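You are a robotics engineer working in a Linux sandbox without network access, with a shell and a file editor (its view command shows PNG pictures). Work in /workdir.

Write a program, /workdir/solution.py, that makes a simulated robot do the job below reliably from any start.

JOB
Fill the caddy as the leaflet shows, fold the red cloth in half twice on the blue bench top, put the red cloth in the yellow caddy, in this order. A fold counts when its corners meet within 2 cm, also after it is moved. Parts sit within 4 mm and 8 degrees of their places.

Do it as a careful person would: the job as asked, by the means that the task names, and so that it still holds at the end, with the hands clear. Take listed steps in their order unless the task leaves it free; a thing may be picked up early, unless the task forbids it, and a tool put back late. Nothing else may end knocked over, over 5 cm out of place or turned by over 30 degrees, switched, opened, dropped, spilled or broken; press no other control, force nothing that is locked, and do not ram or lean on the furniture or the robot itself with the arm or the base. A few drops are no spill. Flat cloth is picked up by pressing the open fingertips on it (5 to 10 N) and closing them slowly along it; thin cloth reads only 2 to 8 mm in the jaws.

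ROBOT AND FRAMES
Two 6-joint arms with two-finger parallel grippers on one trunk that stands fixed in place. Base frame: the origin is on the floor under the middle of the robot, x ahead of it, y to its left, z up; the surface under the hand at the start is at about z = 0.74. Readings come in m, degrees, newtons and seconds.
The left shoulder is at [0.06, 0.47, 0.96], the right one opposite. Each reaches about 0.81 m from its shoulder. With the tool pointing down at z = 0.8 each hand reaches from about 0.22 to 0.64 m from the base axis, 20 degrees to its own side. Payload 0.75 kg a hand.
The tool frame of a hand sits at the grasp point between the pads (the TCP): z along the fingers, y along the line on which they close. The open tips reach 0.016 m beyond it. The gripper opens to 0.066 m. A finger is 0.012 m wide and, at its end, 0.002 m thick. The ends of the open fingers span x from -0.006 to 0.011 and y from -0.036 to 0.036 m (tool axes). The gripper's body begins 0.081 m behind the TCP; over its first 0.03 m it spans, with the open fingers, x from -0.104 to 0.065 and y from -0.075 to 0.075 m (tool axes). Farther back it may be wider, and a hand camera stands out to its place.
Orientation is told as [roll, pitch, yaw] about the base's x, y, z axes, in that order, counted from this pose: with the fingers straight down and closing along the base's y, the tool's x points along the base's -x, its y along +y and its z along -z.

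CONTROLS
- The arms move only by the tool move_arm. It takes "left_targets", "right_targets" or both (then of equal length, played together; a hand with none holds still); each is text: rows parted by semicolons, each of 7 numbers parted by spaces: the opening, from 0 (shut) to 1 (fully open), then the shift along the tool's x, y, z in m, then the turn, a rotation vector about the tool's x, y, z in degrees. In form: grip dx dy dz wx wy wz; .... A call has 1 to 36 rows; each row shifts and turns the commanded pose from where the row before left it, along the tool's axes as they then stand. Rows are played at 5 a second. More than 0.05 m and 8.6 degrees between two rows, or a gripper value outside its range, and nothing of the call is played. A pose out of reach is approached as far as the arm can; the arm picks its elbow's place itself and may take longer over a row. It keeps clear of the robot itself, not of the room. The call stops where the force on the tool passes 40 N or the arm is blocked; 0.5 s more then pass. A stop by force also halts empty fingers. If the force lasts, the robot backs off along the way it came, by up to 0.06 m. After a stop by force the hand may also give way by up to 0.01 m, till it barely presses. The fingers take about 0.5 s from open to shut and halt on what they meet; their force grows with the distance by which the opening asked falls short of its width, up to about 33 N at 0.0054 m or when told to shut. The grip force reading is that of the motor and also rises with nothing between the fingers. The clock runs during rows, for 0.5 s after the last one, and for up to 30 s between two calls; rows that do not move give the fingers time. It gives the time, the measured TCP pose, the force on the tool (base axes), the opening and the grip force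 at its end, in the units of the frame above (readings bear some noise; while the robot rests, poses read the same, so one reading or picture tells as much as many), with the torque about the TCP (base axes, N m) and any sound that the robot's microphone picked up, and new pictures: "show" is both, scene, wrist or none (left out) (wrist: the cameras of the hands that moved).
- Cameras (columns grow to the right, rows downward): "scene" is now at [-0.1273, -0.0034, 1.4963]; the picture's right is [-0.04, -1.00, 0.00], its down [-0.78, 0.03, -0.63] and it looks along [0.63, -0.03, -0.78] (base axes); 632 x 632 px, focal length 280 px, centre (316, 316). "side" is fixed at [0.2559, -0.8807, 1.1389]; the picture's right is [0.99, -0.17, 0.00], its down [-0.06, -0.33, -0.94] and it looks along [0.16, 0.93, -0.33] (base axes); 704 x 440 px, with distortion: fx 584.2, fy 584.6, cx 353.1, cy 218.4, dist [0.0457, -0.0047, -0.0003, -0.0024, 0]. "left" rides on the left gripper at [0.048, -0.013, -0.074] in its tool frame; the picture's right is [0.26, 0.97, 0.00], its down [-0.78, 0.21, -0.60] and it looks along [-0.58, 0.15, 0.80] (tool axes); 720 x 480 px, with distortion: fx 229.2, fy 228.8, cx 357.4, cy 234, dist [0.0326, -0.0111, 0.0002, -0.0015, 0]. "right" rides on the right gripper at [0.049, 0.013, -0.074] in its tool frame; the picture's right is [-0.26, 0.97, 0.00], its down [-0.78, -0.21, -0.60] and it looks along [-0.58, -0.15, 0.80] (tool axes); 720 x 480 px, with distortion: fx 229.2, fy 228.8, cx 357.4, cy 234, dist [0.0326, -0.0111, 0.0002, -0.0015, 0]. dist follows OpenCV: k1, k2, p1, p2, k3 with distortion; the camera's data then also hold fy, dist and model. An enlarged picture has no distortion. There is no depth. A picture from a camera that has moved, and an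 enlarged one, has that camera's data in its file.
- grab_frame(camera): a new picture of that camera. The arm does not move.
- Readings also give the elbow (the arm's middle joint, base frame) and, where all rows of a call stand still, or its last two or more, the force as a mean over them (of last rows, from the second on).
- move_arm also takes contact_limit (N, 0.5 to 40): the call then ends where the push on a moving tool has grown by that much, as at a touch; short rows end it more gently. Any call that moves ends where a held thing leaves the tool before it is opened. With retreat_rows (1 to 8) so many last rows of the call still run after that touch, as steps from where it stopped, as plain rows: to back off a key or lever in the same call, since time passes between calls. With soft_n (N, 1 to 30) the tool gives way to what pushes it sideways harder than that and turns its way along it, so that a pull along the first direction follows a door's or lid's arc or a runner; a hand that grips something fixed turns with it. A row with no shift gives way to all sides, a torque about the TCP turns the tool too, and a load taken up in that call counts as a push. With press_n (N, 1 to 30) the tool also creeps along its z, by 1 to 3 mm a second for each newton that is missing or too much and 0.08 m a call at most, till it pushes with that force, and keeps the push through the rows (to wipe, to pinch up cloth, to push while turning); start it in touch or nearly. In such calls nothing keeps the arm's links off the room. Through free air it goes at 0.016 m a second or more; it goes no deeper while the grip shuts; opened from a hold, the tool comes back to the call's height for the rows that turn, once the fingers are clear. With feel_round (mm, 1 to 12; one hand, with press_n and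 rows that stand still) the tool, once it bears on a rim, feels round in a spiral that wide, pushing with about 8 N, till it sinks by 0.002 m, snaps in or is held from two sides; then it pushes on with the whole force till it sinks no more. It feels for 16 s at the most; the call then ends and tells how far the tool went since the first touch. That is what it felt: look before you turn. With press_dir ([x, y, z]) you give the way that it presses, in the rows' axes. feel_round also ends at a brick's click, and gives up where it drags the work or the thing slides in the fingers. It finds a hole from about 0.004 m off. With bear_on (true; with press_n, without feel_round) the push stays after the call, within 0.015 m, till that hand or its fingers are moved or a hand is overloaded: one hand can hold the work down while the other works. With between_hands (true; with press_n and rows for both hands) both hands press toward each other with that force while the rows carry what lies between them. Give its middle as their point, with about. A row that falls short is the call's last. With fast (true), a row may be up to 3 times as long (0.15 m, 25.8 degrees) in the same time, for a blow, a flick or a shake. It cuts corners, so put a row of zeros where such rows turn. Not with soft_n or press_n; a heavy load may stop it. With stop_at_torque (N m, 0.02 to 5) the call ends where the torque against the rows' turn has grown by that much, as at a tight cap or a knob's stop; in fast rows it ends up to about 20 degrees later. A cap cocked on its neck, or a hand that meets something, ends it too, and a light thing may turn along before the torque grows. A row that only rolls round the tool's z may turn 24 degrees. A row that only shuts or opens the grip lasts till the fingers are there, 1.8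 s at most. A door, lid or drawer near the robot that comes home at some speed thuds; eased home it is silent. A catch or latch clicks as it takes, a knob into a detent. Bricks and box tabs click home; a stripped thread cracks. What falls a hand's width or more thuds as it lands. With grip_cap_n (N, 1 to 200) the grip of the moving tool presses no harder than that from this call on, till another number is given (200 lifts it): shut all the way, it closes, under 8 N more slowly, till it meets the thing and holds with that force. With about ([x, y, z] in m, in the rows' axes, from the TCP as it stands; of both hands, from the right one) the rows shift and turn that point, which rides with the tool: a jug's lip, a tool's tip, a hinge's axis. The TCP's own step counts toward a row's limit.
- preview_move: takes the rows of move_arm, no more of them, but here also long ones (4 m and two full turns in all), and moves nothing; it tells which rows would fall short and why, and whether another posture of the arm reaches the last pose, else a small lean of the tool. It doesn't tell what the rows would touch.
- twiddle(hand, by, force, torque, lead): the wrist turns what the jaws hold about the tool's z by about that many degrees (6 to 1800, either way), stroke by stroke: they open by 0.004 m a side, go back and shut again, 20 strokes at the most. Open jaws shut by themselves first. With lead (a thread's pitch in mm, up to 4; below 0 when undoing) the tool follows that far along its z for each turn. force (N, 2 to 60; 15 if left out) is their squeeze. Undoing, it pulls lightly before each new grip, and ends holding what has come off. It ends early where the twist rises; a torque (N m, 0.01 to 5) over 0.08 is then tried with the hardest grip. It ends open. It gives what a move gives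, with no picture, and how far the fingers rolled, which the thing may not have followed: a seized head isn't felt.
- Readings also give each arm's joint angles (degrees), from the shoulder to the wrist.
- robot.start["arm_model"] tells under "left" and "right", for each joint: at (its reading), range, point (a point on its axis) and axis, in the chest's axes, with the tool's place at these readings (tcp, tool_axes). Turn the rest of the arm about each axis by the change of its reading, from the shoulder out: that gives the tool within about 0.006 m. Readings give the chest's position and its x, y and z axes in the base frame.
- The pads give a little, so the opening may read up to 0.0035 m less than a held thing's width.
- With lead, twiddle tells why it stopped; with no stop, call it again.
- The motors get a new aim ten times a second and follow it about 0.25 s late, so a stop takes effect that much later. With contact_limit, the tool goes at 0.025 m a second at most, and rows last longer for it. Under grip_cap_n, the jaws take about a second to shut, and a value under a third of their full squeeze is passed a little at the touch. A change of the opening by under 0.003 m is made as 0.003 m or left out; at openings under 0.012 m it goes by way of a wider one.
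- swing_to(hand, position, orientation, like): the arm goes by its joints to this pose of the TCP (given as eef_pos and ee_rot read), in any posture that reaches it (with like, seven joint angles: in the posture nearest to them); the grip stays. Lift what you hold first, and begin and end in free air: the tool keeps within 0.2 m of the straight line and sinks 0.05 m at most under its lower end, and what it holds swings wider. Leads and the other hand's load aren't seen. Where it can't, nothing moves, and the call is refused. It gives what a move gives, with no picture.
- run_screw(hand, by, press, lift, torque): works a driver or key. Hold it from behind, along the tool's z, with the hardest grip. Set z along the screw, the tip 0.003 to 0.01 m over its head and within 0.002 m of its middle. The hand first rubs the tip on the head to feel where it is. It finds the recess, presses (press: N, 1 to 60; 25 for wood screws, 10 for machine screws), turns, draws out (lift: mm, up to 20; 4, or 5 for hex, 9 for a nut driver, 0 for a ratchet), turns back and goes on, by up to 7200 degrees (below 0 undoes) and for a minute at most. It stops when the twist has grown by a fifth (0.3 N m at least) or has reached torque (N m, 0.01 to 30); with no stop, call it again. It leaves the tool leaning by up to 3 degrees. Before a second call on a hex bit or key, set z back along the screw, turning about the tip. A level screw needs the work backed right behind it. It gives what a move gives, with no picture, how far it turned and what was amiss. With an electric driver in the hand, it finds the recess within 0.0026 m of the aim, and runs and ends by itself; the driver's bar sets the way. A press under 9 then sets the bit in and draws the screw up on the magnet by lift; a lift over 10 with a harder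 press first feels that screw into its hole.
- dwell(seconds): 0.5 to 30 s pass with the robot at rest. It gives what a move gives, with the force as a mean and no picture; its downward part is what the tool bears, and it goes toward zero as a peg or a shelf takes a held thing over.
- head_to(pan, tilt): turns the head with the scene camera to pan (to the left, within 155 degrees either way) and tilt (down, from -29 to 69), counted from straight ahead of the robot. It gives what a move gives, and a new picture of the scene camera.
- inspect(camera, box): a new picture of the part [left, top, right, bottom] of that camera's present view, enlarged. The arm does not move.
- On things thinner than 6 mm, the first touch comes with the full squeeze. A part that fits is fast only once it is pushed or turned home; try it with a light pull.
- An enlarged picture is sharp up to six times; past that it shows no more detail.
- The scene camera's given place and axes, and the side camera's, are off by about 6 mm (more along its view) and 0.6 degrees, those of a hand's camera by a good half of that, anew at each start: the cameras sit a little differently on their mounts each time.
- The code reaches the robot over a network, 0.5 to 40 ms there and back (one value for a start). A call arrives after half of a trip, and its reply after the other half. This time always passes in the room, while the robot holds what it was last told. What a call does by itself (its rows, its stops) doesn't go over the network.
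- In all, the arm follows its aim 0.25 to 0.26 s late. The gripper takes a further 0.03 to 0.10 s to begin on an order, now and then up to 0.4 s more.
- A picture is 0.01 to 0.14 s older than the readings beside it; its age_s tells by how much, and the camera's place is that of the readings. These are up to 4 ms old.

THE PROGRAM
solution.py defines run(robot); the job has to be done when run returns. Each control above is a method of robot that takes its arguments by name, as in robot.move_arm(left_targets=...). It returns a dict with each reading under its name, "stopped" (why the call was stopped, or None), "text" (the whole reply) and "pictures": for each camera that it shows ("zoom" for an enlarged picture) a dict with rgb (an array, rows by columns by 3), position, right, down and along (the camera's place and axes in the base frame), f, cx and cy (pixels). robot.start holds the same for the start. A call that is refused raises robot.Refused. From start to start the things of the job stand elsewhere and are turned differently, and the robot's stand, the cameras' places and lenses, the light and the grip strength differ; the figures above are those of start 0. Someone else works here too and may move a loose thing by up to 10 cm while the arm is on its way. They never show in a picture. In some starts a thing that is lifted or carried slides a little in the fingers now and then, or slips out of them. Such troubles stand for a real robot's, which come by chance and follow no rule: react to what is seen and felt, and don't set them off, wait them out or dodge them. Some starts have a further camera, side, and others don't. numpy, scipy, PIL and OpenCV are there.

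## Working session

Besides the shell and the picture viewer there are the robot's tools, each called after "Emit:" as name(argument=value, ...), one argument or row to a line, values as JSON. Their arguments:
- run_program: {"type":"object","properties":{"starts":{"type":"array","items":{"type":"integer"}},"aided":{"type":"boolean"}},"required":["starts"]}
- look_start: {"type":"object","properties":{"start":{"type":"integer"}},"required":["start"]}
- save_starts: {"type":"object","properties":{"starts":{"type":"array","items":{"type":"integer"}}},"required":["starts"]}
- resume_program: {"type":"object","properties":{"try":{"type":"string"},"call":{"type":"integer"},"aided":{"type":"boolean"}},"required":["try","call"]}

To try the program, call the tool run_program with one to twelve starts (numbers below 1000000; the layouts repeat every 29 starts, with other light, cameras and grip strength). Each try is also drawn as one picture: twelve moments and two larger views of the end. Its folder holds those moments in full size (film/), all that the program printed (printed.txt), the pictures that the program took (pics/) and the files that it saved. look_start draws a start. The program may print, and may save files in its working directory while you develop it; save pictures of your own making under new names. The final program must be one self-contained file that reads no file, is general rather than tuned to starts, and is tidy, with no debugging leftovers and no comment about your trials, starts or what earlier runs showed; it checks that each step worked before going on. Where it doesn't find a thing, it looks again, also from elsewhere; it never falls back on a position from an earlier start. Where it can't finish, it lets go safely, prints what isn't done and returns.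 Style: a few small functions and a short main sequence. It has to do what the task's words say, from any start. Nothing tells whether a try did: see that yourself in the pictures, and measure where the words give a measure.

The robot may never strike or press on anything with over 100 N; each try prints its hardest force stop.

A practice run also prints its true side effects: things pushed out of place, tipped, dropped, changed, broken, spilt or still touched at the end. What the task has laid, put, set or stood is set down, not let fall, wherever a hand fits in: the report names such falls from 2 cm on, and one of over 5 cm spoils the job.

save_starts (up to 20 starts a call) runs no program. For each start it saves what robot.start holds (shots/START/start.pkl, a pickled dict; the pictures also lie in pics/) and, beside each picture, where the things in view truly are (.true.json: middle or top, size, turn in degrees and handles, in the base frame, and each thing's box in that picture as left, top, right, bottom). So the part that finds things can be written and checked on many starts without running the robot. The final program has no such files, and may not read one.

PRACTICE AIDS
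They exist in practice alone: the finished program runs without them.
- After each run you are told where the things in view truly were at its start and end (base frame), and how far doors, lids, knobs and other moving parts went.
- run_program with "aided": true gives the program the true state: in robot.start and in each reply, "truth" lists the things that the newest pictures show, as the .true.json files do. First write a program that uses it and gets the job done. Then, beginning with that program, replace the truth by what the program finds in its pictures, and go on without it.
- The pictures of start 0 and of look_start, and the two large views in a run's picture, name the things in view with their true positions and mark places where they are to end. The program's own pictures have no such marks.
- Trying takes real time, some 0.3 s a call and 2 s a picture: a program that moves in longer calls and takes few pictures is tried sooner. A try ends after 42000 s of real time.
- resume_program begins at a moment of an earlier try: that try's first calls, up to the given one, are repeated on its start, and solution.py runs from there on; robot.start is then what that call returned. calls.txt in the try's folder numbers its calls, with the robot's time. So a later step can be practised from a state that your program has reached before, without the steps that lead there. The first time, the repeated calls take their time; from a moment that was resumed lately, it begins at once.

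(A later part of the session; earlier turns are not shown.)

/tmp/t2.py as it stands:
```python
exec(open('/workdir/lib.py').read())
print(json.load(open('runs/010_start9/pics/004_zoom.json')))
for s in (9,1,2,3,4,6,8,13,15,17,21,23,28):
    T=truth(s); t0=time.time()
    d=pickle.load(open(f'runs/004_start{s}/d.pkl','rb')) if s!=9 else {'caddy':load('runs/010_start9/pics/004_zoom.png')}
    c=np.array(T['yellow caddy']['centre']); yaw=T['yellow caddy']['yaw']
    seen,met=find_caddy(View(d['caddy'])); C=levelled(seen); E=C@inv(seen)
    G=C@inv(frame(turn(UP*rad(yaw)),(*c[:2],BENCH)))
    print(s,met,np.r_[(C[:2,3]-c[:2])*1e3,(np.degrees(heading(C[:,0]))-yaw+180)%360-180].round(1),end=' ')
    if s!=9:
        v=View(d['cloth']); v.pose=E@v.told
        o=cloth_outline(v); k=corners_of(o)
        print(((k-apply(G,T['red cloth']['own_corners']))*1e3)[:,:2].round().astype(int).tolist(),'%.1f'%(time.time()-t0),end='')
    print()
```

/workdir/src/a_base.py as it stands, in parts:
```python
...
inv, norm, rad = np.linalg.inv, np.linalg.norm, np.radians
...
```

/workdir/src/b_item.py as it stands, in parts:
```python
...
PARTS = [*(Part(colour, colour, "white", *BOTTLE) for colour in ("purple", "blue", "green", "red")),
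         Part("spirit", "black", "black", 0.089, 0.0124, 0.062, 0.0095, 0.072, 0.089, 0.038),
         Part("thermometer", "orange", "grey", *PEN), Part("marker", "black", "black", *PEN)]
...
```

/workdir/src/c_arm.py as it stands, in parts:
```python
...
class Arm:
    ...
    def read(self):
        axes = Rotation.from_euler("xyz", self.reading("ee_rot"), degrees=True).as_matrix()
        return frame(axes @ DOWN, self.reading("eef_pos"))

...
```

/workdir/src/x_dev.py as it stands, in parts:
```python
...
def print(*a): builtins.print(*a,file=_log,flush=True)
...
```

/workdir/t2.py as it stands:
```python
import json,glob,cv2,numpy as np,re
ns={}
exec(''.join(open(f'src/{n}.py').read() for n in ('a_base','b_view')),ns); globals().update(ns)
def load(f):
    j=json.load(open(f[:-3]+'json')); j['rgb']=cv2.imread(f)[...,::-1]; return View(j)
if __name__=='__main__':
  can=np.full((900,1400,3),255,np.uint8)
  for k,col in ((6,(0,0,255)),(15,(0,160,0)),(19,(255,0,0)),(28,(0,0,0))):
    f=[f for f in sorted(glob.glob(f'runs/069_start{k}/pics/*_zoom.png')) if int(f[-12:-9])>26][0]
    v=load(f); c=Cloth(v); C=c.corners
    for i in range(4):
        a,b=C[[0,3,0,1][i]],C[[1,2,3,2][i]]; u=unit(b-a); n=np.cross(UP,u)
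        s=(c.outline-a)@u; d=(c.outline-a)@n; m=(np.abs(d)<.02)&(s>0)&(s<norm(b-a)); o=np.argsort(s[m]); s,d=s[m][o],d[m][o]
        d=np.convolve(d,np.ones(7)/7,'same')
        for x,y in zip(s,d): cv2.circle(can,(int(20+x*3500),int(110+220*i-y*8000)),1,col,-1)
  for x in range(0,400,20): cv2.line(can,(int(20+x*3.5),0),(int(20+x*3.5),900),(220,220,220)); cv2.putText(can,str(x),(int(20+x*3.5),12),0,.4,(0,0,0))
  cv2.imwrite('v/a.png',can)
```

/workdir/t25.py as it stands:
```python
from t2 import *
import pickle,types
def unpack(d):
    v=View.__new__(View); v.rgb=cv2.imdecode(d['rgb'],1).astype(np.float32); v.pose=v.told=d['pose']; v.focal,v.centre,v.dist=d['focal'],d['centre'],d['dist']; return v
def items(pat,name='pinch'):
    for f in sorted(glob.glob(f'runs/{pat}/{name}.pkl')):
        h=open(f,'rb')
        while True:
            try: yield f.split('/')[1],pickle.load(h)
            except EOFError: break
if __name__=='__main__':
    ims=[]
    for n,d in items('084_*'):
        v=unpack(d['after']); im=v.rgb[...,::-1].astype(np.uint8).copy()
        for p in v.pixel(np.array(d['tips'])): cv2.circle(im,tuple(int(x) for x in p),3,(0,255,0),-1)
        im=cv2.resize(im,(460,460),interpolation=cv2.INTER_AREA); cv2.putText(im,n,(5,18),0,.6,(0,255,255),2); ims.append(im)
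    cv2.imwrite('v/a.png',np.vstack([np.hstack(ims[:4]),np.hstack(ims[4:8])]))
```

View /workdir/v/a.png

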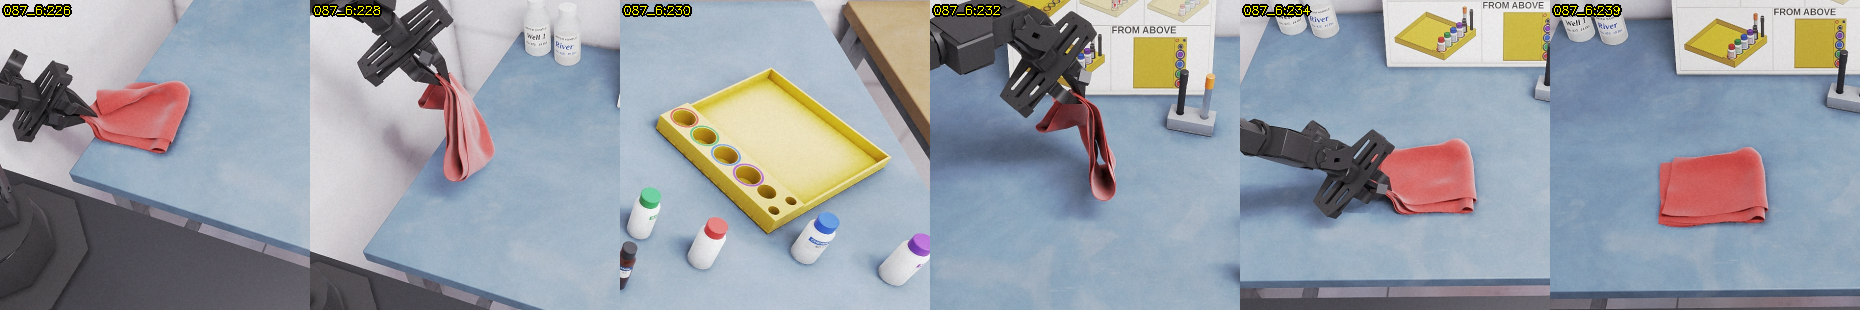

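```bash
cd /workdir && ls -d runs/0[45]*_* | tr '\n' ' ' | sed 's/runs\///g'; echo; for d in runs/04[5-9]_* runs/05[0-9]_*; do if [ -f $d/log.txt ] && grep -q "^loc" $d/log.txt; then echo "== $d $(grep -c '^seated' $d/log.txt)"; grep -E "trying again|<run|STOP|^seated .* \[0\.[0-3]" $d/log.txt | cut -c1-110; fi; done | head -70
```

```text
040_start12 040_start16 040_start19 040_start21 040_start22 040_start23 041_start23 042_start23 043_start23 044_start23 045_start23 046_start23 047_start23 048_start23 049_start23 050_start23 051_start23 052_start23 053_start23 054_start23 055_start23 056_start23 057_start23 058_start23 059_start23 
== runs/050_start23 7
seated red [0.24] (array([-0.6, -0. ,  0.5]), -1, 0)
seated red [0.158] (array([ 0.4, -1. ,  0.5]), 0, 0)
seated red [0.165] (array([ 0.4, -0. ,  0.5]), -2, 0)
seated red [0.154] (array([ 1.4, -0.1,  0.5]), -1, 0)
<run_path>.Trouble: the red isn't in its hole
== runs/051_start23 2
<run_path>.Trouble: the marker is lying
```

```bash
cd /workdir && for d in runs/0[23]*_* runs/06*_*; do if [ -f $d/log.txt ] && grep -q "^loc" $d/log.txt; then echo -n "${d:5}:$(grep -c '^seated' $d/log.txt) "; grep -E "trying again|<run|STOP|^seated .* \[0\.[0-3]" $d/log.txt | sed 's/<run_path>.Trouble//; s/(array.*//; s/stopped in row//' | cut -c1-60 | tr '\n' ';'; echo; fi; done | tail -32
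```

```text
020_start42:5 : the thermometer is lying;
020_start44:7 
020_start48:7 
020_start49:8 STOP 313.4  3 (right hand): the arm was blocked; the command; 3 (right hand): the arm was blocked; the commanded pose is ;
020_start50:7 
020_start51:6 : the marker is lying;
```

```bash
cd /workdir && for d in 020_start42 020_start51; do echo "== $d"; grep -vE "^  low|^calib|^cand|^over|^hole" runs/$d/log.txt | tac | awk '/^seated/{exit}{print}' | tac | grep -vE "^ +(File|\^|~|[a-z])|Traceback" | sed "s/, /,/g; s/  */ /g; s/[][]//g; s/array//" | cut -c1-170 | head -24; done; echo == 49;  grep -vE "^  low|^calib|^cand|^over|^hole" runs/020_start49/log.txt | grep -B7 -A8 STOP | sed "s/, /,/g; s/  */ /g; s/[][]//g; s/array//" | cut -c1-150; ls -d runs/0[12]*_* | sed 's/runs\///; s/start//' | tr '\n' ' '
```

```text
== 020_start42
loc thermometer 0.664 0.048 0.741 True (( 5.8, 1.2,-3.5),-178,0)
plan left  0.34 -0.16 0.74  50. 330. 291.
take thermometer left 0.71 -5.3 -0.2 1.9 0.9 0.4 -0. 
shut l t 251.6 0.661 0.045 0.857  1.7 -0.4 0.2 0.1 -0.1 -0.  F -6.5,4.5,3.0 gap 0.0128 23.3
held 0.38 0.45 -2. -1.2 1.8 -0.6 -1.3 0.   22.6 -13.3 1.1 -4.3 -9.4 0.  foot 88.9 -1.6 68.8
held 0.39 0.43  0.3 0.1 1.6 0. -0.7 -0.   30.7 -15. -8. -5.1 -11.4 -0.1 foot 87.5 -1.3 67.9
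<run_path>.Trouble: the thermometer is lying

== 020_start51
loc marker  0.662 -0.084 0.744 True (( 2.2, 0.4,-1. ),172,0)
plan right  0.36 -0.18 0.74  42. 30. 400.
take marker right 0.67 -3.5 -1.3 0.7 0. -0.1 -0. 
shut r t 272.4  0.659 -0.086 0.858  0.5 -0.7 -0.1 0.3 -0.1 0.  F -20.2,-12.6,1.0 gap 0.0146 23.9
held 0.68 0.72  0.2 -0.3 -0.4 0.5 -0.1 0.   0.4 -0.2 0.2 0.7 -0.6 0.  foot 76.7 0.1 84.8
held 0.72 0.72  0.2 -0.6 0.5 -0.2 -0.5 -0.  -0.1 -0.8 0.5 -0.3 -0.3 -0.  foot 76.5 -0.6 84.4
TEXT 294.3 right hand out of reach,approached as far as the arm can: row 3 (row 3: the arm can't take that pose from this posture; short by 0.005 m and 0.0 degrees)
<run_path>.Trouble: the marker is lying

== 49
plan right  0.36 -0.18 0.74  46. 40. 400.
take marker right 0.7 -3.8 1.1 11. 0.1 -0.4 -0. 
shut r t 286.1  0.616 -0.012 0.866 -1.1 2. -0.2 0.2 0.1 0.2 F -18.4,-14.3,1.6 gap 0.0133 23.9
held 0.66 0.62  0.2 0.2 -0.2 -1.4 -1.8 -0.   0.8 0.5 -1.8 -1.1 -2.4 -0.1 foot 81.6 -2.9 79.5
held 0.67 0.7  1. 0.6 0.4 0.5 -0.8 -0.   0.6 0.4 0.8 0.5 -0.8 0.  foot 80.5 -3.1 80. 
loc marker  0.356 -0.184 0.744 True ((-3.3,-0.4, 3.9),174,1)
plan right  0.43 -0.355 0.745  0. 40. 378.
STOP 313.4 stopped in row 3 (right hand): the arm was blocked; the commanded pose is now the measured one
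stopped in row 3 (right hand): the arm was blocked; the commanded pose is now the measured one; trying again
TEXT 315.3 right hand out of reach,approached as far as the arm can: row 1 (row 1: joint 6 at its end (1 is at the shoulder); short by 0.029 m and 2.0
seated marker 0. (( 70.6,-170.9, 4.5),-98,1)
loc marker  0.356 -0.184 0.744 True ((-3.2,-0.4, 3.9),174,1)
plan right  0.43 -0.355 0.745  0. 40. 378.
take marker right 0.88  2.6 1.1 -1.2 -0.1 0.3 0. 
shut r t 329.1  0.358 -0.182 0.856 -1.4 0.9 -1.4 0.2 0. -0.1 F -2.8,-3.7,5.3 gap 0.0148 24.4
held 0.9 0.9  0.4 0.9 -0.9 -0.4 -1.7 0.   0.4 0.9 -0.8 -0.4 -1.7 -0.  foot  -0.5 -1.3 113.5
010_16 010_21 010_7 010_9 011_12 011_16 011_19 011_22 012_12 012_16 012_19 012_22 013_21 013_23 014_21 014_23 015_1 015_21 015_4 016_1 016_21 016_4 016_8 017_4 017_40 017_41 017_42 017_43 017_44 017_45 017_46 017_47 017_8 018_4 018_41 018_44 018_45 018_47 018_8 019_4 019_41 019_42 019_44 019_45 019_8 020_42 020_44 020_48 020_49 020_50 020_51 021_12 021_21 021_6 021_7 022_12 022_21 022_6 022_7 023_12 023_19 023_21 023_6 024_12 024_16 024_19 024_21 024_22 024_6 025_12 025_16 025_19 025_21 025_22 025_6 026_12 026_16 026_19 026_21 026_22 026_23 026_28 026_6 027_12 027_16 027_21 027_22 027_23 027_28 028_12 028_14 028_15 028_16 028_19 028_21 028_22 028_23 028_28 028_6 029_12 029_16 029_21 029_22 029_23 029_28 
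```

```bash
cd /workdir && cat > t28.py <<'E'
from t25 import *
exec(open('src/b_item.py').read())
P={p.name:p for p in PARTS}; ims=[]; H=[]
for n,d in items('0[12][0789]_*','d'):
    if d['tag']=='held' and (d['truth'].get('tilt',0)>=4 or (d['k'] in('thermometer','marker') and -d['hand'][2,2]<np.cos(rad(33)))): H.append((n,d))
pickle.dump(H,open('held.pkl','wb'))
for n,d in H: print(n[:3],n[9:],d['k'][:4],'t%d'%np.degrees(np.arccos(-d['hand'][2,2])),'true',d['truth'].get('tilt'),'fit %d'%np.degrees(np.arccos(d['fit'][2,2])),end='; ')
sel=[x for x in H if x[0] in('020_start42','020_start49','020_start51')][:8]
for n,d in sel:
    v=unpack(d); im=v.rgb[...,::-1].astype(np.uint8).copy(); ims.append(cv2.resize(im,(450,300),interpolation=cv2.INTER_AREA))
ims+=[ims[0]*0]*(8-len(ims)); cv2.imwrite('v/a.png',np.vstack([np.hstack(ims[:4]),np.hstack(ims[4:])]))
E
python3 t28.py
```

```text
Traceback (most recent call last):
  File "/workdir/t28.py", line 5, in <module>
    if d['tag']=='held' and (d['truth'].get('tilt',0)>=4 or (d['k'] in('thermometer','marker') and -d['hand'][2,2]<np.cos(rad(33)))): H.append((n,d))
       ~^^^^^^^
TypeError: list indices must be integers or slices, not str
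```

View /workdir/v/a.png

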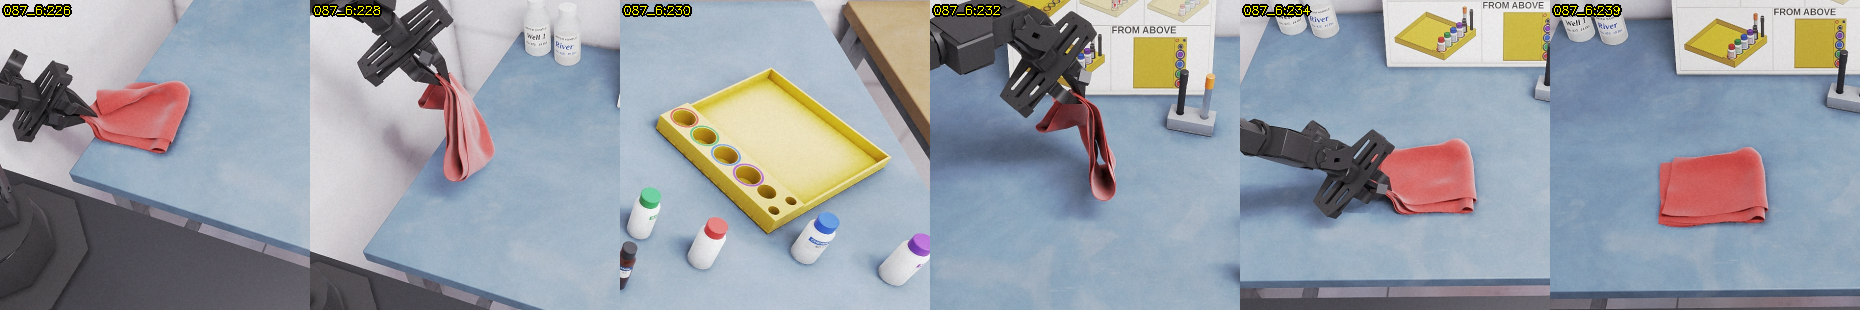

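```bash
cd /workdir && wc -l src/*.py && cat src/a_base.py src/b_view.py
```

```text
   113 src/a_base.py
   123 src/b_item.py
   220 src/b_view.py
   366 src/c_arm.py
   285 src/d_fill.py
    24 src/e1.py
    11 src/e10.py
     6 src/e11.py
    12 src/e12.py
     7 src/e13.py
    14 src/e14.py
    15 src/e15.py
    23 src/e16.py
     5 src/e17.py
     5 src/e18.py
    35 src/e19.py
    23 src/e2.py
    23 src/e20.py
     6 src/e21.py
     6 src/e22.py
     6 src/e23.py
     6 src/e24.py
    29 src/e3.py
    22 src/e4.py
    41 src/e5.py
    40 src/e6.py
    16 src/e7.py
    20 src/e8.py
    32 src/e9.py
   100 src/e_haul.py
   338 src/f_fold.py
     7 src/g1.py
     7 src/g2.py
    12 src/g3.py
    13 src/h1.py
    43 src/h2.py
    35 src/h3.py
    30 src/h4.py
    14 src/h5.py
    29 src/p_cloth.py
    52 src/q_cloth.py
     4 src/r1.py
     4 src/r2.py
     6 src/r3.py
     5 src/r4.py
    40 src/s_cloth.py
   117 src/t_cloth.py
    43 src/u_cloth.py
    31 src/v_cloth.py
    73 src/vis0.py
    82 src/w_cloth.py
   162 src/x_cloth.py
    64 src/x_dev.py
    45 src/x_dev2.py
    63 src/xlib.py
    53 src/y_cloth.py
    54 src/z_cloth.py
  3060 total
"""Fill the sampling caddy, fold the cloth twice and lay it in the caddy.

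Poses are 4 x 4 matrices in the base frame; lengths are in metres.
"""
import collections
import contextlib
import itertools
import re

import cv2
import numpy as np
from scipy.spatial.transform import Rotation

inv, norm, rad = np.linalg.inv, np.linalg.norm, np.radians
UP = np.array([0.0, 0.0, 1.0])
DOWN = np.diag([-1.0, 1.0, -1.0])   # the tool's axes with the fingers straight down
TIP = np.array([[1, 0, 0, 0.0025], [0, 1, 0, 0], [0, 0, 1, 0.016], [0, 0, 0, 1]])   # between the fingertips
BENCH = 0.74
RIM = 0.034                         # height of the caddy's block of holes
WALL = 0.0255                       # height of the caddy's walls
FLOOR = 0.005                       # height of the caddy's floor
HOLES = {                           # x, y and radius in the caddy's frame, as the leaflet shows
    "red": (0.1, -0.099, 0.0185), "green": (0.1, -0.052, 0.0185),
    "blue": (0.1, -0.005, 0.0185), "purple": (0.1, 0.042, 0.0185),
    "spirit": (0.1, 0.079, 0.0134), "thermometer": (0.0825, 0.109, 0.0077),
    "marker": (0.1175, 0.109, 0.0077)}


class Trouble(Exception):
    """A step did not work."""


# ---------------------------------------------------------------- geometry

def turn(vector):
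    return Rotation.from_rotvec(vector).as_matrix()


def frame(axes=np.eye(3), origin=(0, 0, 0)):
    pose = np.eye(4)
    pose[:3, :3], pose[:3, 3] = axes, origin
    return pose


def nudge(step):
    """The pose of a shift and a rotation vector."""
    return frame(turn(step[3:6]), step[:3])


def twist(pose):
    return np.r_[pose[:3, 3], Rotation.from_matrix(pose[:3, :3]).as_rotvec()]


def apply(pose, points):
    return np.asarray(points) @ pose[:3, :3].T + pose[:3, 3]


def apply_each(poses, edges):
    return np.einsum("kij,snj->skni", poses[:, :3, :3], edges) + poses[:, None, :3, 3]


def shifted(pose, by):
    return frame(pose[:3, :3], pose[:3, 3] + by)


def gap(start, goal):
    """Shift and rotation vector from one pose to another, in base axes."""
    return np.r_[(goal - start)[:3, 3], twist(goal @ inv(start))[3:]]


def blend(start, goal, share):
    step = gap(start, goal) * share
    return frame(turn(step[3:]) @ start[:3, :3], start[:3, 3] + step[:3])


def unit(vector):
    return vector / (norm(vector, axis=-1, keepdims=True) + 1e-12)


def heading(vector):
    return np.arctan2(vector[1], vector[0])


def along(angle):
    return np.array([np.cos(angle), np.sin(angle), 0.0])


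def tool_pose(point, yaw, tilt=0.0):
    """The fingers lean from straight down toward `yaw` and close level, across it."""
    return frame(turn(UP * yaw) @ turn([0, -tilt, 0]) @ DOWN, point)


def tip_pose(point, yaw, tilt=0.0, roll=0.0):
    """The same with the fingertips at the point, and rolled about the level line along `yaw`."""
    return frame(turn(along(yaw) * roll) @ tool_pose(point, yaw, tilt)[:3, :3], point) @ inv(TIP)


def leaned(pose, spin):
    """A tool's pose turned about its fingertips."""
    tips = pose @ TIP
    return frame(turn(spin) @ tips[:3, :3], tips[:3, 3]) @ inv(TIP)


def on_bench(point, yaw=0.0):
    return frame(turn(UP * yaw), (point[0], point[1], BENCH))


def slopes(function, at):
    """The value of a function and its Jacobian."""
    value = function(at)
    return value, np.stack([(function(at + 1e-5 * e) - value) / 1e-5 for e in np.eye(len(at))], 1)


# ---------------------------------------------------------------- pictures

class View:
    """A picture with its camera's pose and lens."""

    def __init__(self, picture):
        axes = np.c_[picture["right"], picture["down"], picture["along"]]
        self.rgb = cv2.GaussianBlur(picture["rgb"].astype(np.float32), (0, 0), 0.8)
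        self.told = frame(Rotation.from_matrix(axes).as_matrix(), picture["position"])
        self.pose = self.told
        self.focal = np.array([picture["f"], picture.get("fy", picture["f"])])
        self.centre = np.array([picture["cx"], picture["cy"]]) - 0.5
        self.dist = np.array(picture.get("dist", np.zeros(5)), float)

    def pixel(self, points, pose=None):
        """Where points of the base frame show; those behind the camera fall outside."""
        local = apply(inv(self.pose if pose is None else pose), points)
        x, y = (np.clip(local[..., i] / np.maximum(local[..., 2], 1e-4), -2.2, 2.2) for i in (0, 1))
        k1, k2, p1, p2, k3 = self.dist
        r = np.minimum(x * x + y * y, 4)
        return self.centre + self.focal * np.stack(
            [x * k + 2 * p1 * x * y + p2 * (r + 2 * x * x), y * k + p1 * (r + 2 * y * y) + 2 * p2 * x * y], -1)

    def on_plane(self, pixels, height):
        """The points at a given height that show at pixels of an undistorted picture."""
        flat = (pixels - self.centre) / self.focal
        rays = np.insert(flat, 2, 1, axis=-1) @ self.pose[:3, :3].T
        return self.pose[:3, 3] + rays * (height - self.pose[2, 3]) / rays[..., 2:]

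    def outline(self, mask, height):
        """The outline of the mask's largest patch, taken to lie at a given height."""
        mask = cv2.morphologyEx(mask.astype(np.uint8), cv2.MORPH_CLOSE, np.ones((3, 3)))
        patches = cv2.findContours(mask, cv2.RETR_EXTERNAL, cv2.CHAIN_APPROX_NONE)[0]
        if not patches:
            raise Trouble("nothing of that colour is in view")
        return self.on_plane(max(patches, key=cv2.contourArea)[:, 0], height)

    def box(self, points):
        """The part of the picture that holds the points."""
        pixels, size = self.pixel(points), np.array(self.rgb.shape[1::-1])
        low, high = np.clip(pixels.min(0), 0, size), np.clip(pixels.max(0), 0, size)
        half = size / 2 * np.clip(((high - low) / size).max(), 1 / 6, 1)
        middle = np.clip((low + high) / 2, half, size - half)
        return [int(round(v)) for v in np.r_[middle - half, middle + half]]


def sample(image, pixels):
    pixels = pixels.astype(np.float32)
    return cv2.remap(image, pixels[..., 0], pixels[..., 1], cv2.INTER_LINEAR, borderValue=(np.nan,) * 4)


def yellowness(rgb):
    """From 0.2 to 0.6 on the caddy, about 0 on wood and white, below 0 on the bench."""
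    red, green, blue = np.moveaxis(rgb, -1, 0)
    return (green - blue - np.abs(red - green)) / (rgb.max(-1) + 10)


def middles(ends):
    """Middle and outward normal of short edges given by the pixels of their two ends."""
    return ends.mean(0), unit((ends[1] - ends[0])[..., ::-1] * [-1, 1])


def fit_edges(project, strength, spread, reaches):
    """Fit a model's edges to a picture.

    project(x) gives the edges' ends in pixels, strength(pixels) the step across them along
    rows of pixels; spread is the prior's deviation of x. Gives x, its information matrix and
    which edges were met.
    """
    x, prior = np.zeros(len(spread)), np.diag(1 / np.square(spread))
    for reach in reaches:
        middle, normal = middles(project(x))
        steps = np.arange(-reach - 2, reach + 2.1, 0.5)
        step = np.nan_to_num(strength(middle[:, None] + steps[:, None] * normal[:, None]))
        peaks = (step[:, 1:-1] > 1) & (step[:, 1:-1] >= np.maximum(step[:, :-2], step[:, 2:]))
        steps, seen = steps[2:-2], peaks.any(1)
        best = np.argmax(peaks * (step * np.exp(-0.5 * (steps / reach) ** 2))[:, 1:-1], 1) + 1
        before, peak, after = (step[np.arange(len(step)), best + i] for i in (-1, 0, 1))
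        fine = 0.25 * np.clip((before - after) / np.minimum(before - 2 * peak + after, -1e-6), -2, 2)
        found = middle + (steps[best] + fine)[:, None] * normal
        for scale in reach / np.array([3, 3, 5, 5]):
            miss, slope = slopes(lambda y: ((project(y).mean(0) - found) * normal).sum(1), x)
            weight = seen / (2 * scale * (1 + (miss / scale) ** 2)) ** 2
            information = slope.T @ (slope * weight[:, None])
            x = x - np.linalg.solve(information + prior, slope.T @ (weight * miss) + prior @ x)
    return x, information, seen & (np.abs(miss) < reaches[-1] / 3)


# ---------------------------------------------------------------- the caddy

def caddy_edges(eye):
    """Short edges on the caddy's outline and round its holes, seen from a point; all in the caddy's frame.

    The yellow lies to their left. Also tells which of them are rims of plain holes.
    """
    corners = [(-0.13, -0.124), (0.07, -0.124), (0.13, -0.124), (0.13, 0.124), (0.07, 0.124), (-0.13, 0.124)]
    edges = []
    for a, b in itertools.pairwise(np.insert(corners + corners[:1], 2, 0, axis=1)):
        height = 0 if np.cross(eye - a, b - a)[2] > 0 else RIM if min(a[0], b[0]) > 0 else WALL
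        shares = np.arange(0.0035, norm(b - a), 0.007)
        edges += [(a + unit(b - a) * share + UP * height, unit(b - a), False) for share in shares]
    for (x, y, radius), angle in itertools.product(HOLES.values(), rad(np.arange(0, 360, 12))):
        plain = radius < 0.015
        edges.append(([x, y, RIM] + along(angle) * (radius if plain else 0.0227), along(angle - np.pi / 2), plain))
    points, ways, plain = map(np.array, zip(*edges))
    return points + 0.0005 * np.array([-1, 1])[:, None, None] * ways, plain


def best_overlap(view, poses):
    """Of many similar poses of the caddy, the one whose edges lie best on the picture's."""
    edges, plain = caddy_edges(apply(inv(poses[len(poses) // 2]), view.pose[:3, 3]))
    score = cv2.GaussianBlur(np.clip(yellowness(view.rgb), 0, 0.2), (0, 0), 2)
    middle, normal = middles(view.pixel(apply_each(poses, edges[:, ~plain])))
    return poses[np.argmax(np.nansum(sample(score, middle - 3 * normal) - sample(score, middle + 3 * normal), 1))]


def fit_caddy(view, caddy, spread=(0.01, 0.04), reaches=(24, 14, 8, 5, 3, 3)):
    """The camera pose from which the caddy looks as it does, its information, and the edges met."""
    edges, plain = caddy_edges(apply(inv(caddy), view.pose[:3, 3]))
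    edges = apply(caddy, edges)

    def strength(pixels):
        rows = sample(view.rgb, pixels)
        wide = np.pad(rows, ((0, 0), (8, 3), (0, 0)), "edge")
        yellow, red = yellowness(wide), wide[..., 0] + 1
        inner = np.minimum(yellow[:, :-15], yellow[:, 5:-10])
        fall = np.where(plain[:, None], 1 - red[:, 15:] / red[:, 5:-10], inner - yellow[:, 15:])
        return norm(rows[:, :-4] - rows[:, 4:], axis=2) / 12 * np.clip(fall / 0.08 - 1, 0, 1) * (inner > 0.06)

    x, information, met = max((fit_edges(lambda x: view.pixel(edges, view.pose @ nudge(x)), strength, np.repeat(spread, 3),
                                         reaches[first:]) for first in range(len(reaches) - 2)), key=lambda fit: fit[2].sum())
    return view.pose @ nudge(x), information, met


def find_caddy(view):
    """Search a scene picture for the caddy: its pose, and how many of its edges were met."""
    outline = view.outline(yellowness(view.rgb) > 0.17, BENCH + 0.015)
    (x, y), _, angle = cv2.minAreaRect(outline[:, :2].astype(np.float32))
    shifts, fits = np.arange(-0.021, 0.022, 0.003), []
    for quarter in (0, 90, 180, 270):
        caddy = best_overlap(view, np.array([
            frame(turn(UP * rad(angle + quarter + off)), (x + dx, y + dy, BENCH))
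            for off in (-3, -1.5, 0, 1.5, 3) for dx in shifts for dy in shifts]))
        pose, _, met = fit_caddy(view, caddy, (0.02, 0.03), (8, 5, 3, 3))
        fits.append((view.pose @ inv(pose) @ caddy, met.sum()))
    return max(fits, key=lambda fit: fit[1])


# ---------------------------------------------------------------- the cloth and the bench

def redness(rgb):
    """About 0.6 on the cloth; below 0.2 on the bench, the caddy and wood."""
    red, green, blue = np.moveaxis(rgb, -1, 0)
    return (red - green - np.abs(green - blue)) / (red + 20)


class Cloth:
    """The cloth as a picture shows it. Its corners go near left, near right, far right, far left."""

    def __init__(self, view):
        self.view, self.outline = view, view.outline(redness(view.rgb) > 0.2, BENCH + 0.002)
        angle = rad((cv2.minAreaRect(self.outline[:, :2].astype(np.float32))[2] + 45) % 90 - 45)
        self.corners = np.array([self.outline[np.argmax(self.outline @ along(angle + way))]
                                 for way in rad([135, 225, 315, 45])])
        self.middle = self.corners.mean(0)
        self.leftward = unit(self.corners[0] - self.corners[1])
        self.ahead = np.cross(self.leftward, UP)
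        self.width = norm(self.corners[0] - self.corners[1])
        self.sides = norm(self.corners[[3, 2]] - self.corners[[0, 1]], axis=1)
        self.depth = self.sides.max()

    def rim(self, point, way):
        """Where the outline is met from a point within it, along a way."""
        offsets = self.outline - point
        ahead = offsets[(np.abs(offsets @ np.cross(UP, way)) < 0.02) & (offsets @ way > 0)] @ way
        if not len(ahead):
            raise Trouble("the cloth is out of shape")
        return point + way * np.median(ahead)

    def side_frame(self, right, length):
        """A frame at a right corner, with its y along the near or far side there, fitted over some length."""
        across, onward = ((self.outline - self.corners[right]) @ way for way in (self.leftward, self.ahead))
        side = (np.abs(onward) < 0.035) & (across > 0.02) & (across < length)
        if side.sum() < 10:
            raise Trouble("the cloth is out of shape")
        return on_bench(self.corner(right), heading(self.ahead) - np.polyfit(across[side], onward[side], 1)[0])

    def corner(self, which, later=None):
        """A corner of the box that holds all the layers there, in this picture or a later one."""
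        ways, outline = np.array([self.ahead, self.leftward]), (Cloth(later) if later else self).outline
        ways *= np.sign(ways @ (self.corners[which] - self.middle))[:, None]
        corner = outline[np.argmax(outline @ ways.sum(0))]
        near = outline[norm(outline - corner, axis=1) < 0.04]
        return np.percentile(near @ ways.T, 92, axis=0) @ ways + UP * BENCH

    def fit(self, view):
        """The camera pose from which the outline looks as it does, its information, and the edges met."""
        red, edges = redness(view.rgb), np.stack([self.outline[:-12:8], self.outline[12::8]])

        def strength(pixels):
            rows = sample(red, pixels)
            return (rows[:, :-4] - rows[:, 4:]) / 0.1 * (sample(view.rgb.max(2), pixels)[:, 4:] > 70)

        x, information, met = fit_edges(lambda x: view.pixel(edges, view.pose @ nudge(x)),
                                        strength, np.repeat([0.008, 0.015], 3), (24, 12, 6, 4))
        return view.pose @ nudge(x), information, met


def find_brink(view, xs, ys):
    """Which of the ys is the bench's left edge, where its blue gives way to the pale wall beyond."""
    rgb = sample(view.rgb, view.pixel(np.stack(np.broadcast_arrays(xs[:, None], ys, BENCH), -1)))
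    inner, outer = rgb[:, :-8] + 1, rgb[:, 8:] + 1
    steps = np.log(outer[..., 0] / inner[..., 0])
    fading = np.log(inner[..., 2] / outer[..., 2]) + steps
    steps = np.where((inner[..., 2] > 1.2 * inner[..., 0]) & (inner[..., 2] > 70) & (fading > 0.1), steps, 0)
    score = np.convolve(np.nan_to_num(steps).clip(0).mean(0), np.ones(5) / 5, "same")
    if score.max() < 0.03:
        raise Trouble("the bench's edge isn't in view")
    return ys[4 + score.argmax()]
```

```bash
cd /workdir && cat src/b_item.py
```

```text
# ---------------------------------------------------------------- the parts

Part = collections.namedtuple("Part", "name cap body height radius shoulder cap_radius cap_foot grip label")
BOTTLE = (0.085, 0.0177, 0.06, 0.0135, 0.07, 0.087, 0.053)
PEN = (0.125, 0.0067, 0.1, 0.0077, 0.1, 0.114, None)
PARTS = [*(Part(colour, colour, "white", *BOTTLE) for colour in ("purple", "blue", "green", "red")),
         Part("spirit", "black", "black", 0.089, 0.0124, 0.062, 0.0095, 0.072, 0.089, 0.038),
         Part("thermometer", "orange", "grey", *PEN), Part("marker", "black", "black", *PEN)]

PALETTE = [                         # how things show, in shade and in gloss
    ("bench", 130, 155, 180), ("bench", 158, 176, 200), ("white", 215, 215, 215), ("grey", 115, 120, 132),
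    ("black", 55, 52, 56), ("black", 85, 84, 90), ("yellow", 200, 175, 50), ("yellow", 235, 225, 150),
    ("yellow", 160, 130, 30), ("orange", 225, 135, 50), ("orange", 230, 160, 95), ("purple", 170, 88, 208),
    ("blue", 70, 125, 215), ("blue", 105, 155, 230), ("green", 80, 187, 117), ("red", 217, 86, 85),
    ("red", 225, 135, 133)]


def colours(view):
    """For each pixel, the name of the nearest colour of the palette; the bench sets the white balance."""
    def tone(rgb):
        return np.log(np.asarray(rgb) + 12) @ [[1.6, 0, 0.15], [-1.6, 1, 0.15], [0, -1, 0.15]]

    ahead = view.on_plane(np.indices(view.rgb.shape[:2])[::-1].transpose(1, 2, 0), BENCH)[..., 0]
    bench = view.rgb[(view.rgb[..., 2] > 1.1 * view.rgb[..., 0] + 5) & (ahead > 0.25) & (ahead < 0.85)]
    gains = PALETTE[0][1:] / np.median(bench, 0) if len(bench) else np.ones(3)
    tones = tone(view.rgb * np.sqrt(gains * gains.mean()))
    return np.array([name for name, *_ in PALETTE])[np.argmin([norm(tones - tone(rgb), axis=2) for _, *rgb in PALETTE], 0)]


def coverage(view, mask, poses, heights, widths):
    """For each pose of a part, the share of points at these heights and sideways offsets that fall on the mask."""
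    feet, axes = poses[:, None, :3, 3], poses[:, None, :3, 2]
    sides = unit(np.cross(axes, feet - view.pose[:3, 3]))
    height, width = np.array(list(itertools.product(heights, widths))).T[..., None]
    return np.nan_to_num(sample(mask.astype(np.float32), view.pixel(feet + axes * height + sides * width))).mean(1)


def likeness(view, masks, part, poses):
    """For each pose, how well the colours on and round the part's cap and body fit, from 0 to 1."""
    def share(which, heights, widths):
        return coverage(view, masks[which], poses, heights, widths)

    cap, body = np.linspace(part.cap_foot, part.height, 4), np.linspace(part.height - 0.08, part.cap_foot - 0.025, 5)
    inside, outside = np.array([-0.7, 0, 0.7]), np.array([-1, 1])
    return (share(0, cap, inside * part.cap_radius) * (0.4 + 0.6 * share(1, body, inside * part.radius))
            * (1 - share(0, cap, outside * (part.cap_radius + 0.004)))
            * (1 - share(0, [part.height + 1.5 * part.cap_radius + 0.004], inside * part.cap_radius) / 2)
            * (1 - share(1, body, outside * (part.radius + 0.004))))


def find_part(view, part):
    """The likeliest poses of a part that stands or lies in a picture, best first."""
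    tones = colours(view)
    masks, found = (tones == part.cap, tones == part.body), []
    pixels = np.argwhere(masks[0][::2, ::2])[:, ::-1] * 2
    for axes in [np.eye(3)] + [turn(UP * yaw) @ turn([0, np.pi / 2, 0]) for yaw in rad(np.arange(0, 360, 10))]:
        reach = axes[:, 2] * (part.cap_foot + part.height) / 2
        feet = view.on_plane(pixels, BENCH + 0.002 + max(reach[2], part.radius)) - reach
        feet = feet[(feet[:, 0] > 0.17) & (feet[:, 0] < 0.8)][:30000]
        if len(feet):
            poses = np.tile(frame(axes), (len(feet), 1, 1))
            poses[:, :3, 3] = feet
            scores = likeness(view, masks, part, poses) * (1 if axes[2, 2] > 0.5 else 0.5)
            for _ in range(3):
                found.append((scores.max(), poses[scores.argmax()]))
                scores = scores * (norm(feet - feet[scores.argmax()], axis=1) > 0.03)
    return [(score, pose) for score, pose in sorted(found, key=lambda fit: -fit[0])[:4] if score > 0.15]


def part_edges(part, eye):
    """Short edges on a part's outline and under its cap, seen from a point; all in the part's frame."""
    facing, edges = heading(eye), []
    for radius, low, high in ((part.radius, 0.001, part.shoulder), (part.cap_radius, part.cap_foot, part.height - 0.001)):
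        half = np.arccos(min(radius / norm(eye[:2]), 1))
        for side, z in itertools.product((-half, half), np.arange(low + 0.002, high - 0.002, 0.002)):
            edges.append([along(facing + side) * radius + UP * (z + end) for end in (0, 0.0005)])
        rims = [(low, eye[2] > 0 or low > 0.001)] + [(high, eye[2] < high)] * (low > 0.001)
        for z, near in rims:
            for angle in np.linspace(-half, half, 20) if near else np.linspace(half, 2 * np.pi - half, 28):
                edges.append([along(facing + angle + end) * radius + UP * z for end in (-0.02, 0.02)])
    return np.transpose(edges, (1, 0, 2))


def contrast(before, after):
    """Over 1 where two colours differ clearly."""
    return norm(before - after, axis=-1) / (0.0125 * (before + after).mean(-1) + 2)


def fit_part(view, part, pose, spread):
    """A part's pose (origin at its foot) fitted to a picture, and the share of its edges that were met.

    The spread bounds the shift of its top and its lean from the given pose.
    """
    edges = part_edges(part, apply(inv(pose), view.pose[:3, 3])) - UP * part.height
    smooth, blurred = (cv2.GaussianBlur(view.rgb, (0, 0), sigma) for sigma in (1, 2.5))
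    steps = np.random.default_rng(0).uniform(-1, 1, (3000, 6)) * np.r_[spread, 0]
    tops = pose @ frame(origin=UP * part.height) @ np.array([nudge(step) for step in steps])
    middle, normal = middles(view.pixel(apply_each(tops, edges[:, ::2])))
    scores = np.nansum(np.minimum(contrast(sample(blurred, middle + 2 * normal), sample(blurred, middle - 2 * normal)), 6), 1)

    def strength(pixels):
        rows = sample(smooth, pixels)
        return np.log2(1 + contrast(rows[:, :-4], rows[:, 4:]))

    fits = []
    for top in tops[np.argsort(-scores)[:6]]:
        x, _, met = fit_edges(lambda x: view.pixel(apply(top @ nudge(np.r_[x, 0]), edges)), strength,
                              np.array(spread) / 2, (10, 6, 4, 3, 3))
        fits.append((top @ nudge(np.r_[x, 0]) @ frame(origin=-UP * part.height), met.mean()))
    return max(fits, key=lambda fit: fit[1])


def label_heading(view, part, foot):
    """The way that a standing bottle's label faces, or None if it is hidden."""
    angles = heading(view.pose[:3, 3] - foot) + rad(np.arange(-70, 71))
    ring = foot + np.array([along(angle) for angle in angles]) * part.radius
    rows = UP * np.linspace(-0.0025, 0.0025, 6)[:, None, None]
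    band, plain = (sample(view.rgb.min(2), view.pixel(ring + rows + UP * z)) for z in (part.label, 0.0635))
    printed = np.nan_to_num(np.abs(band - plain.mean(0)).max(0))
    level = max(0.5 * np.percentile(printed, 92), 30)
    ways = angles[70] + rad(np.arange(-135, 136))
    scores = (np.abs(ways[:, None] - angles) <= rad(65)) @ np.clip(printed / level - 1, -0.5, 0.5)
    return ways[scores > scores.max() - 0.01].mean() if scores.max() > 6 else None
```

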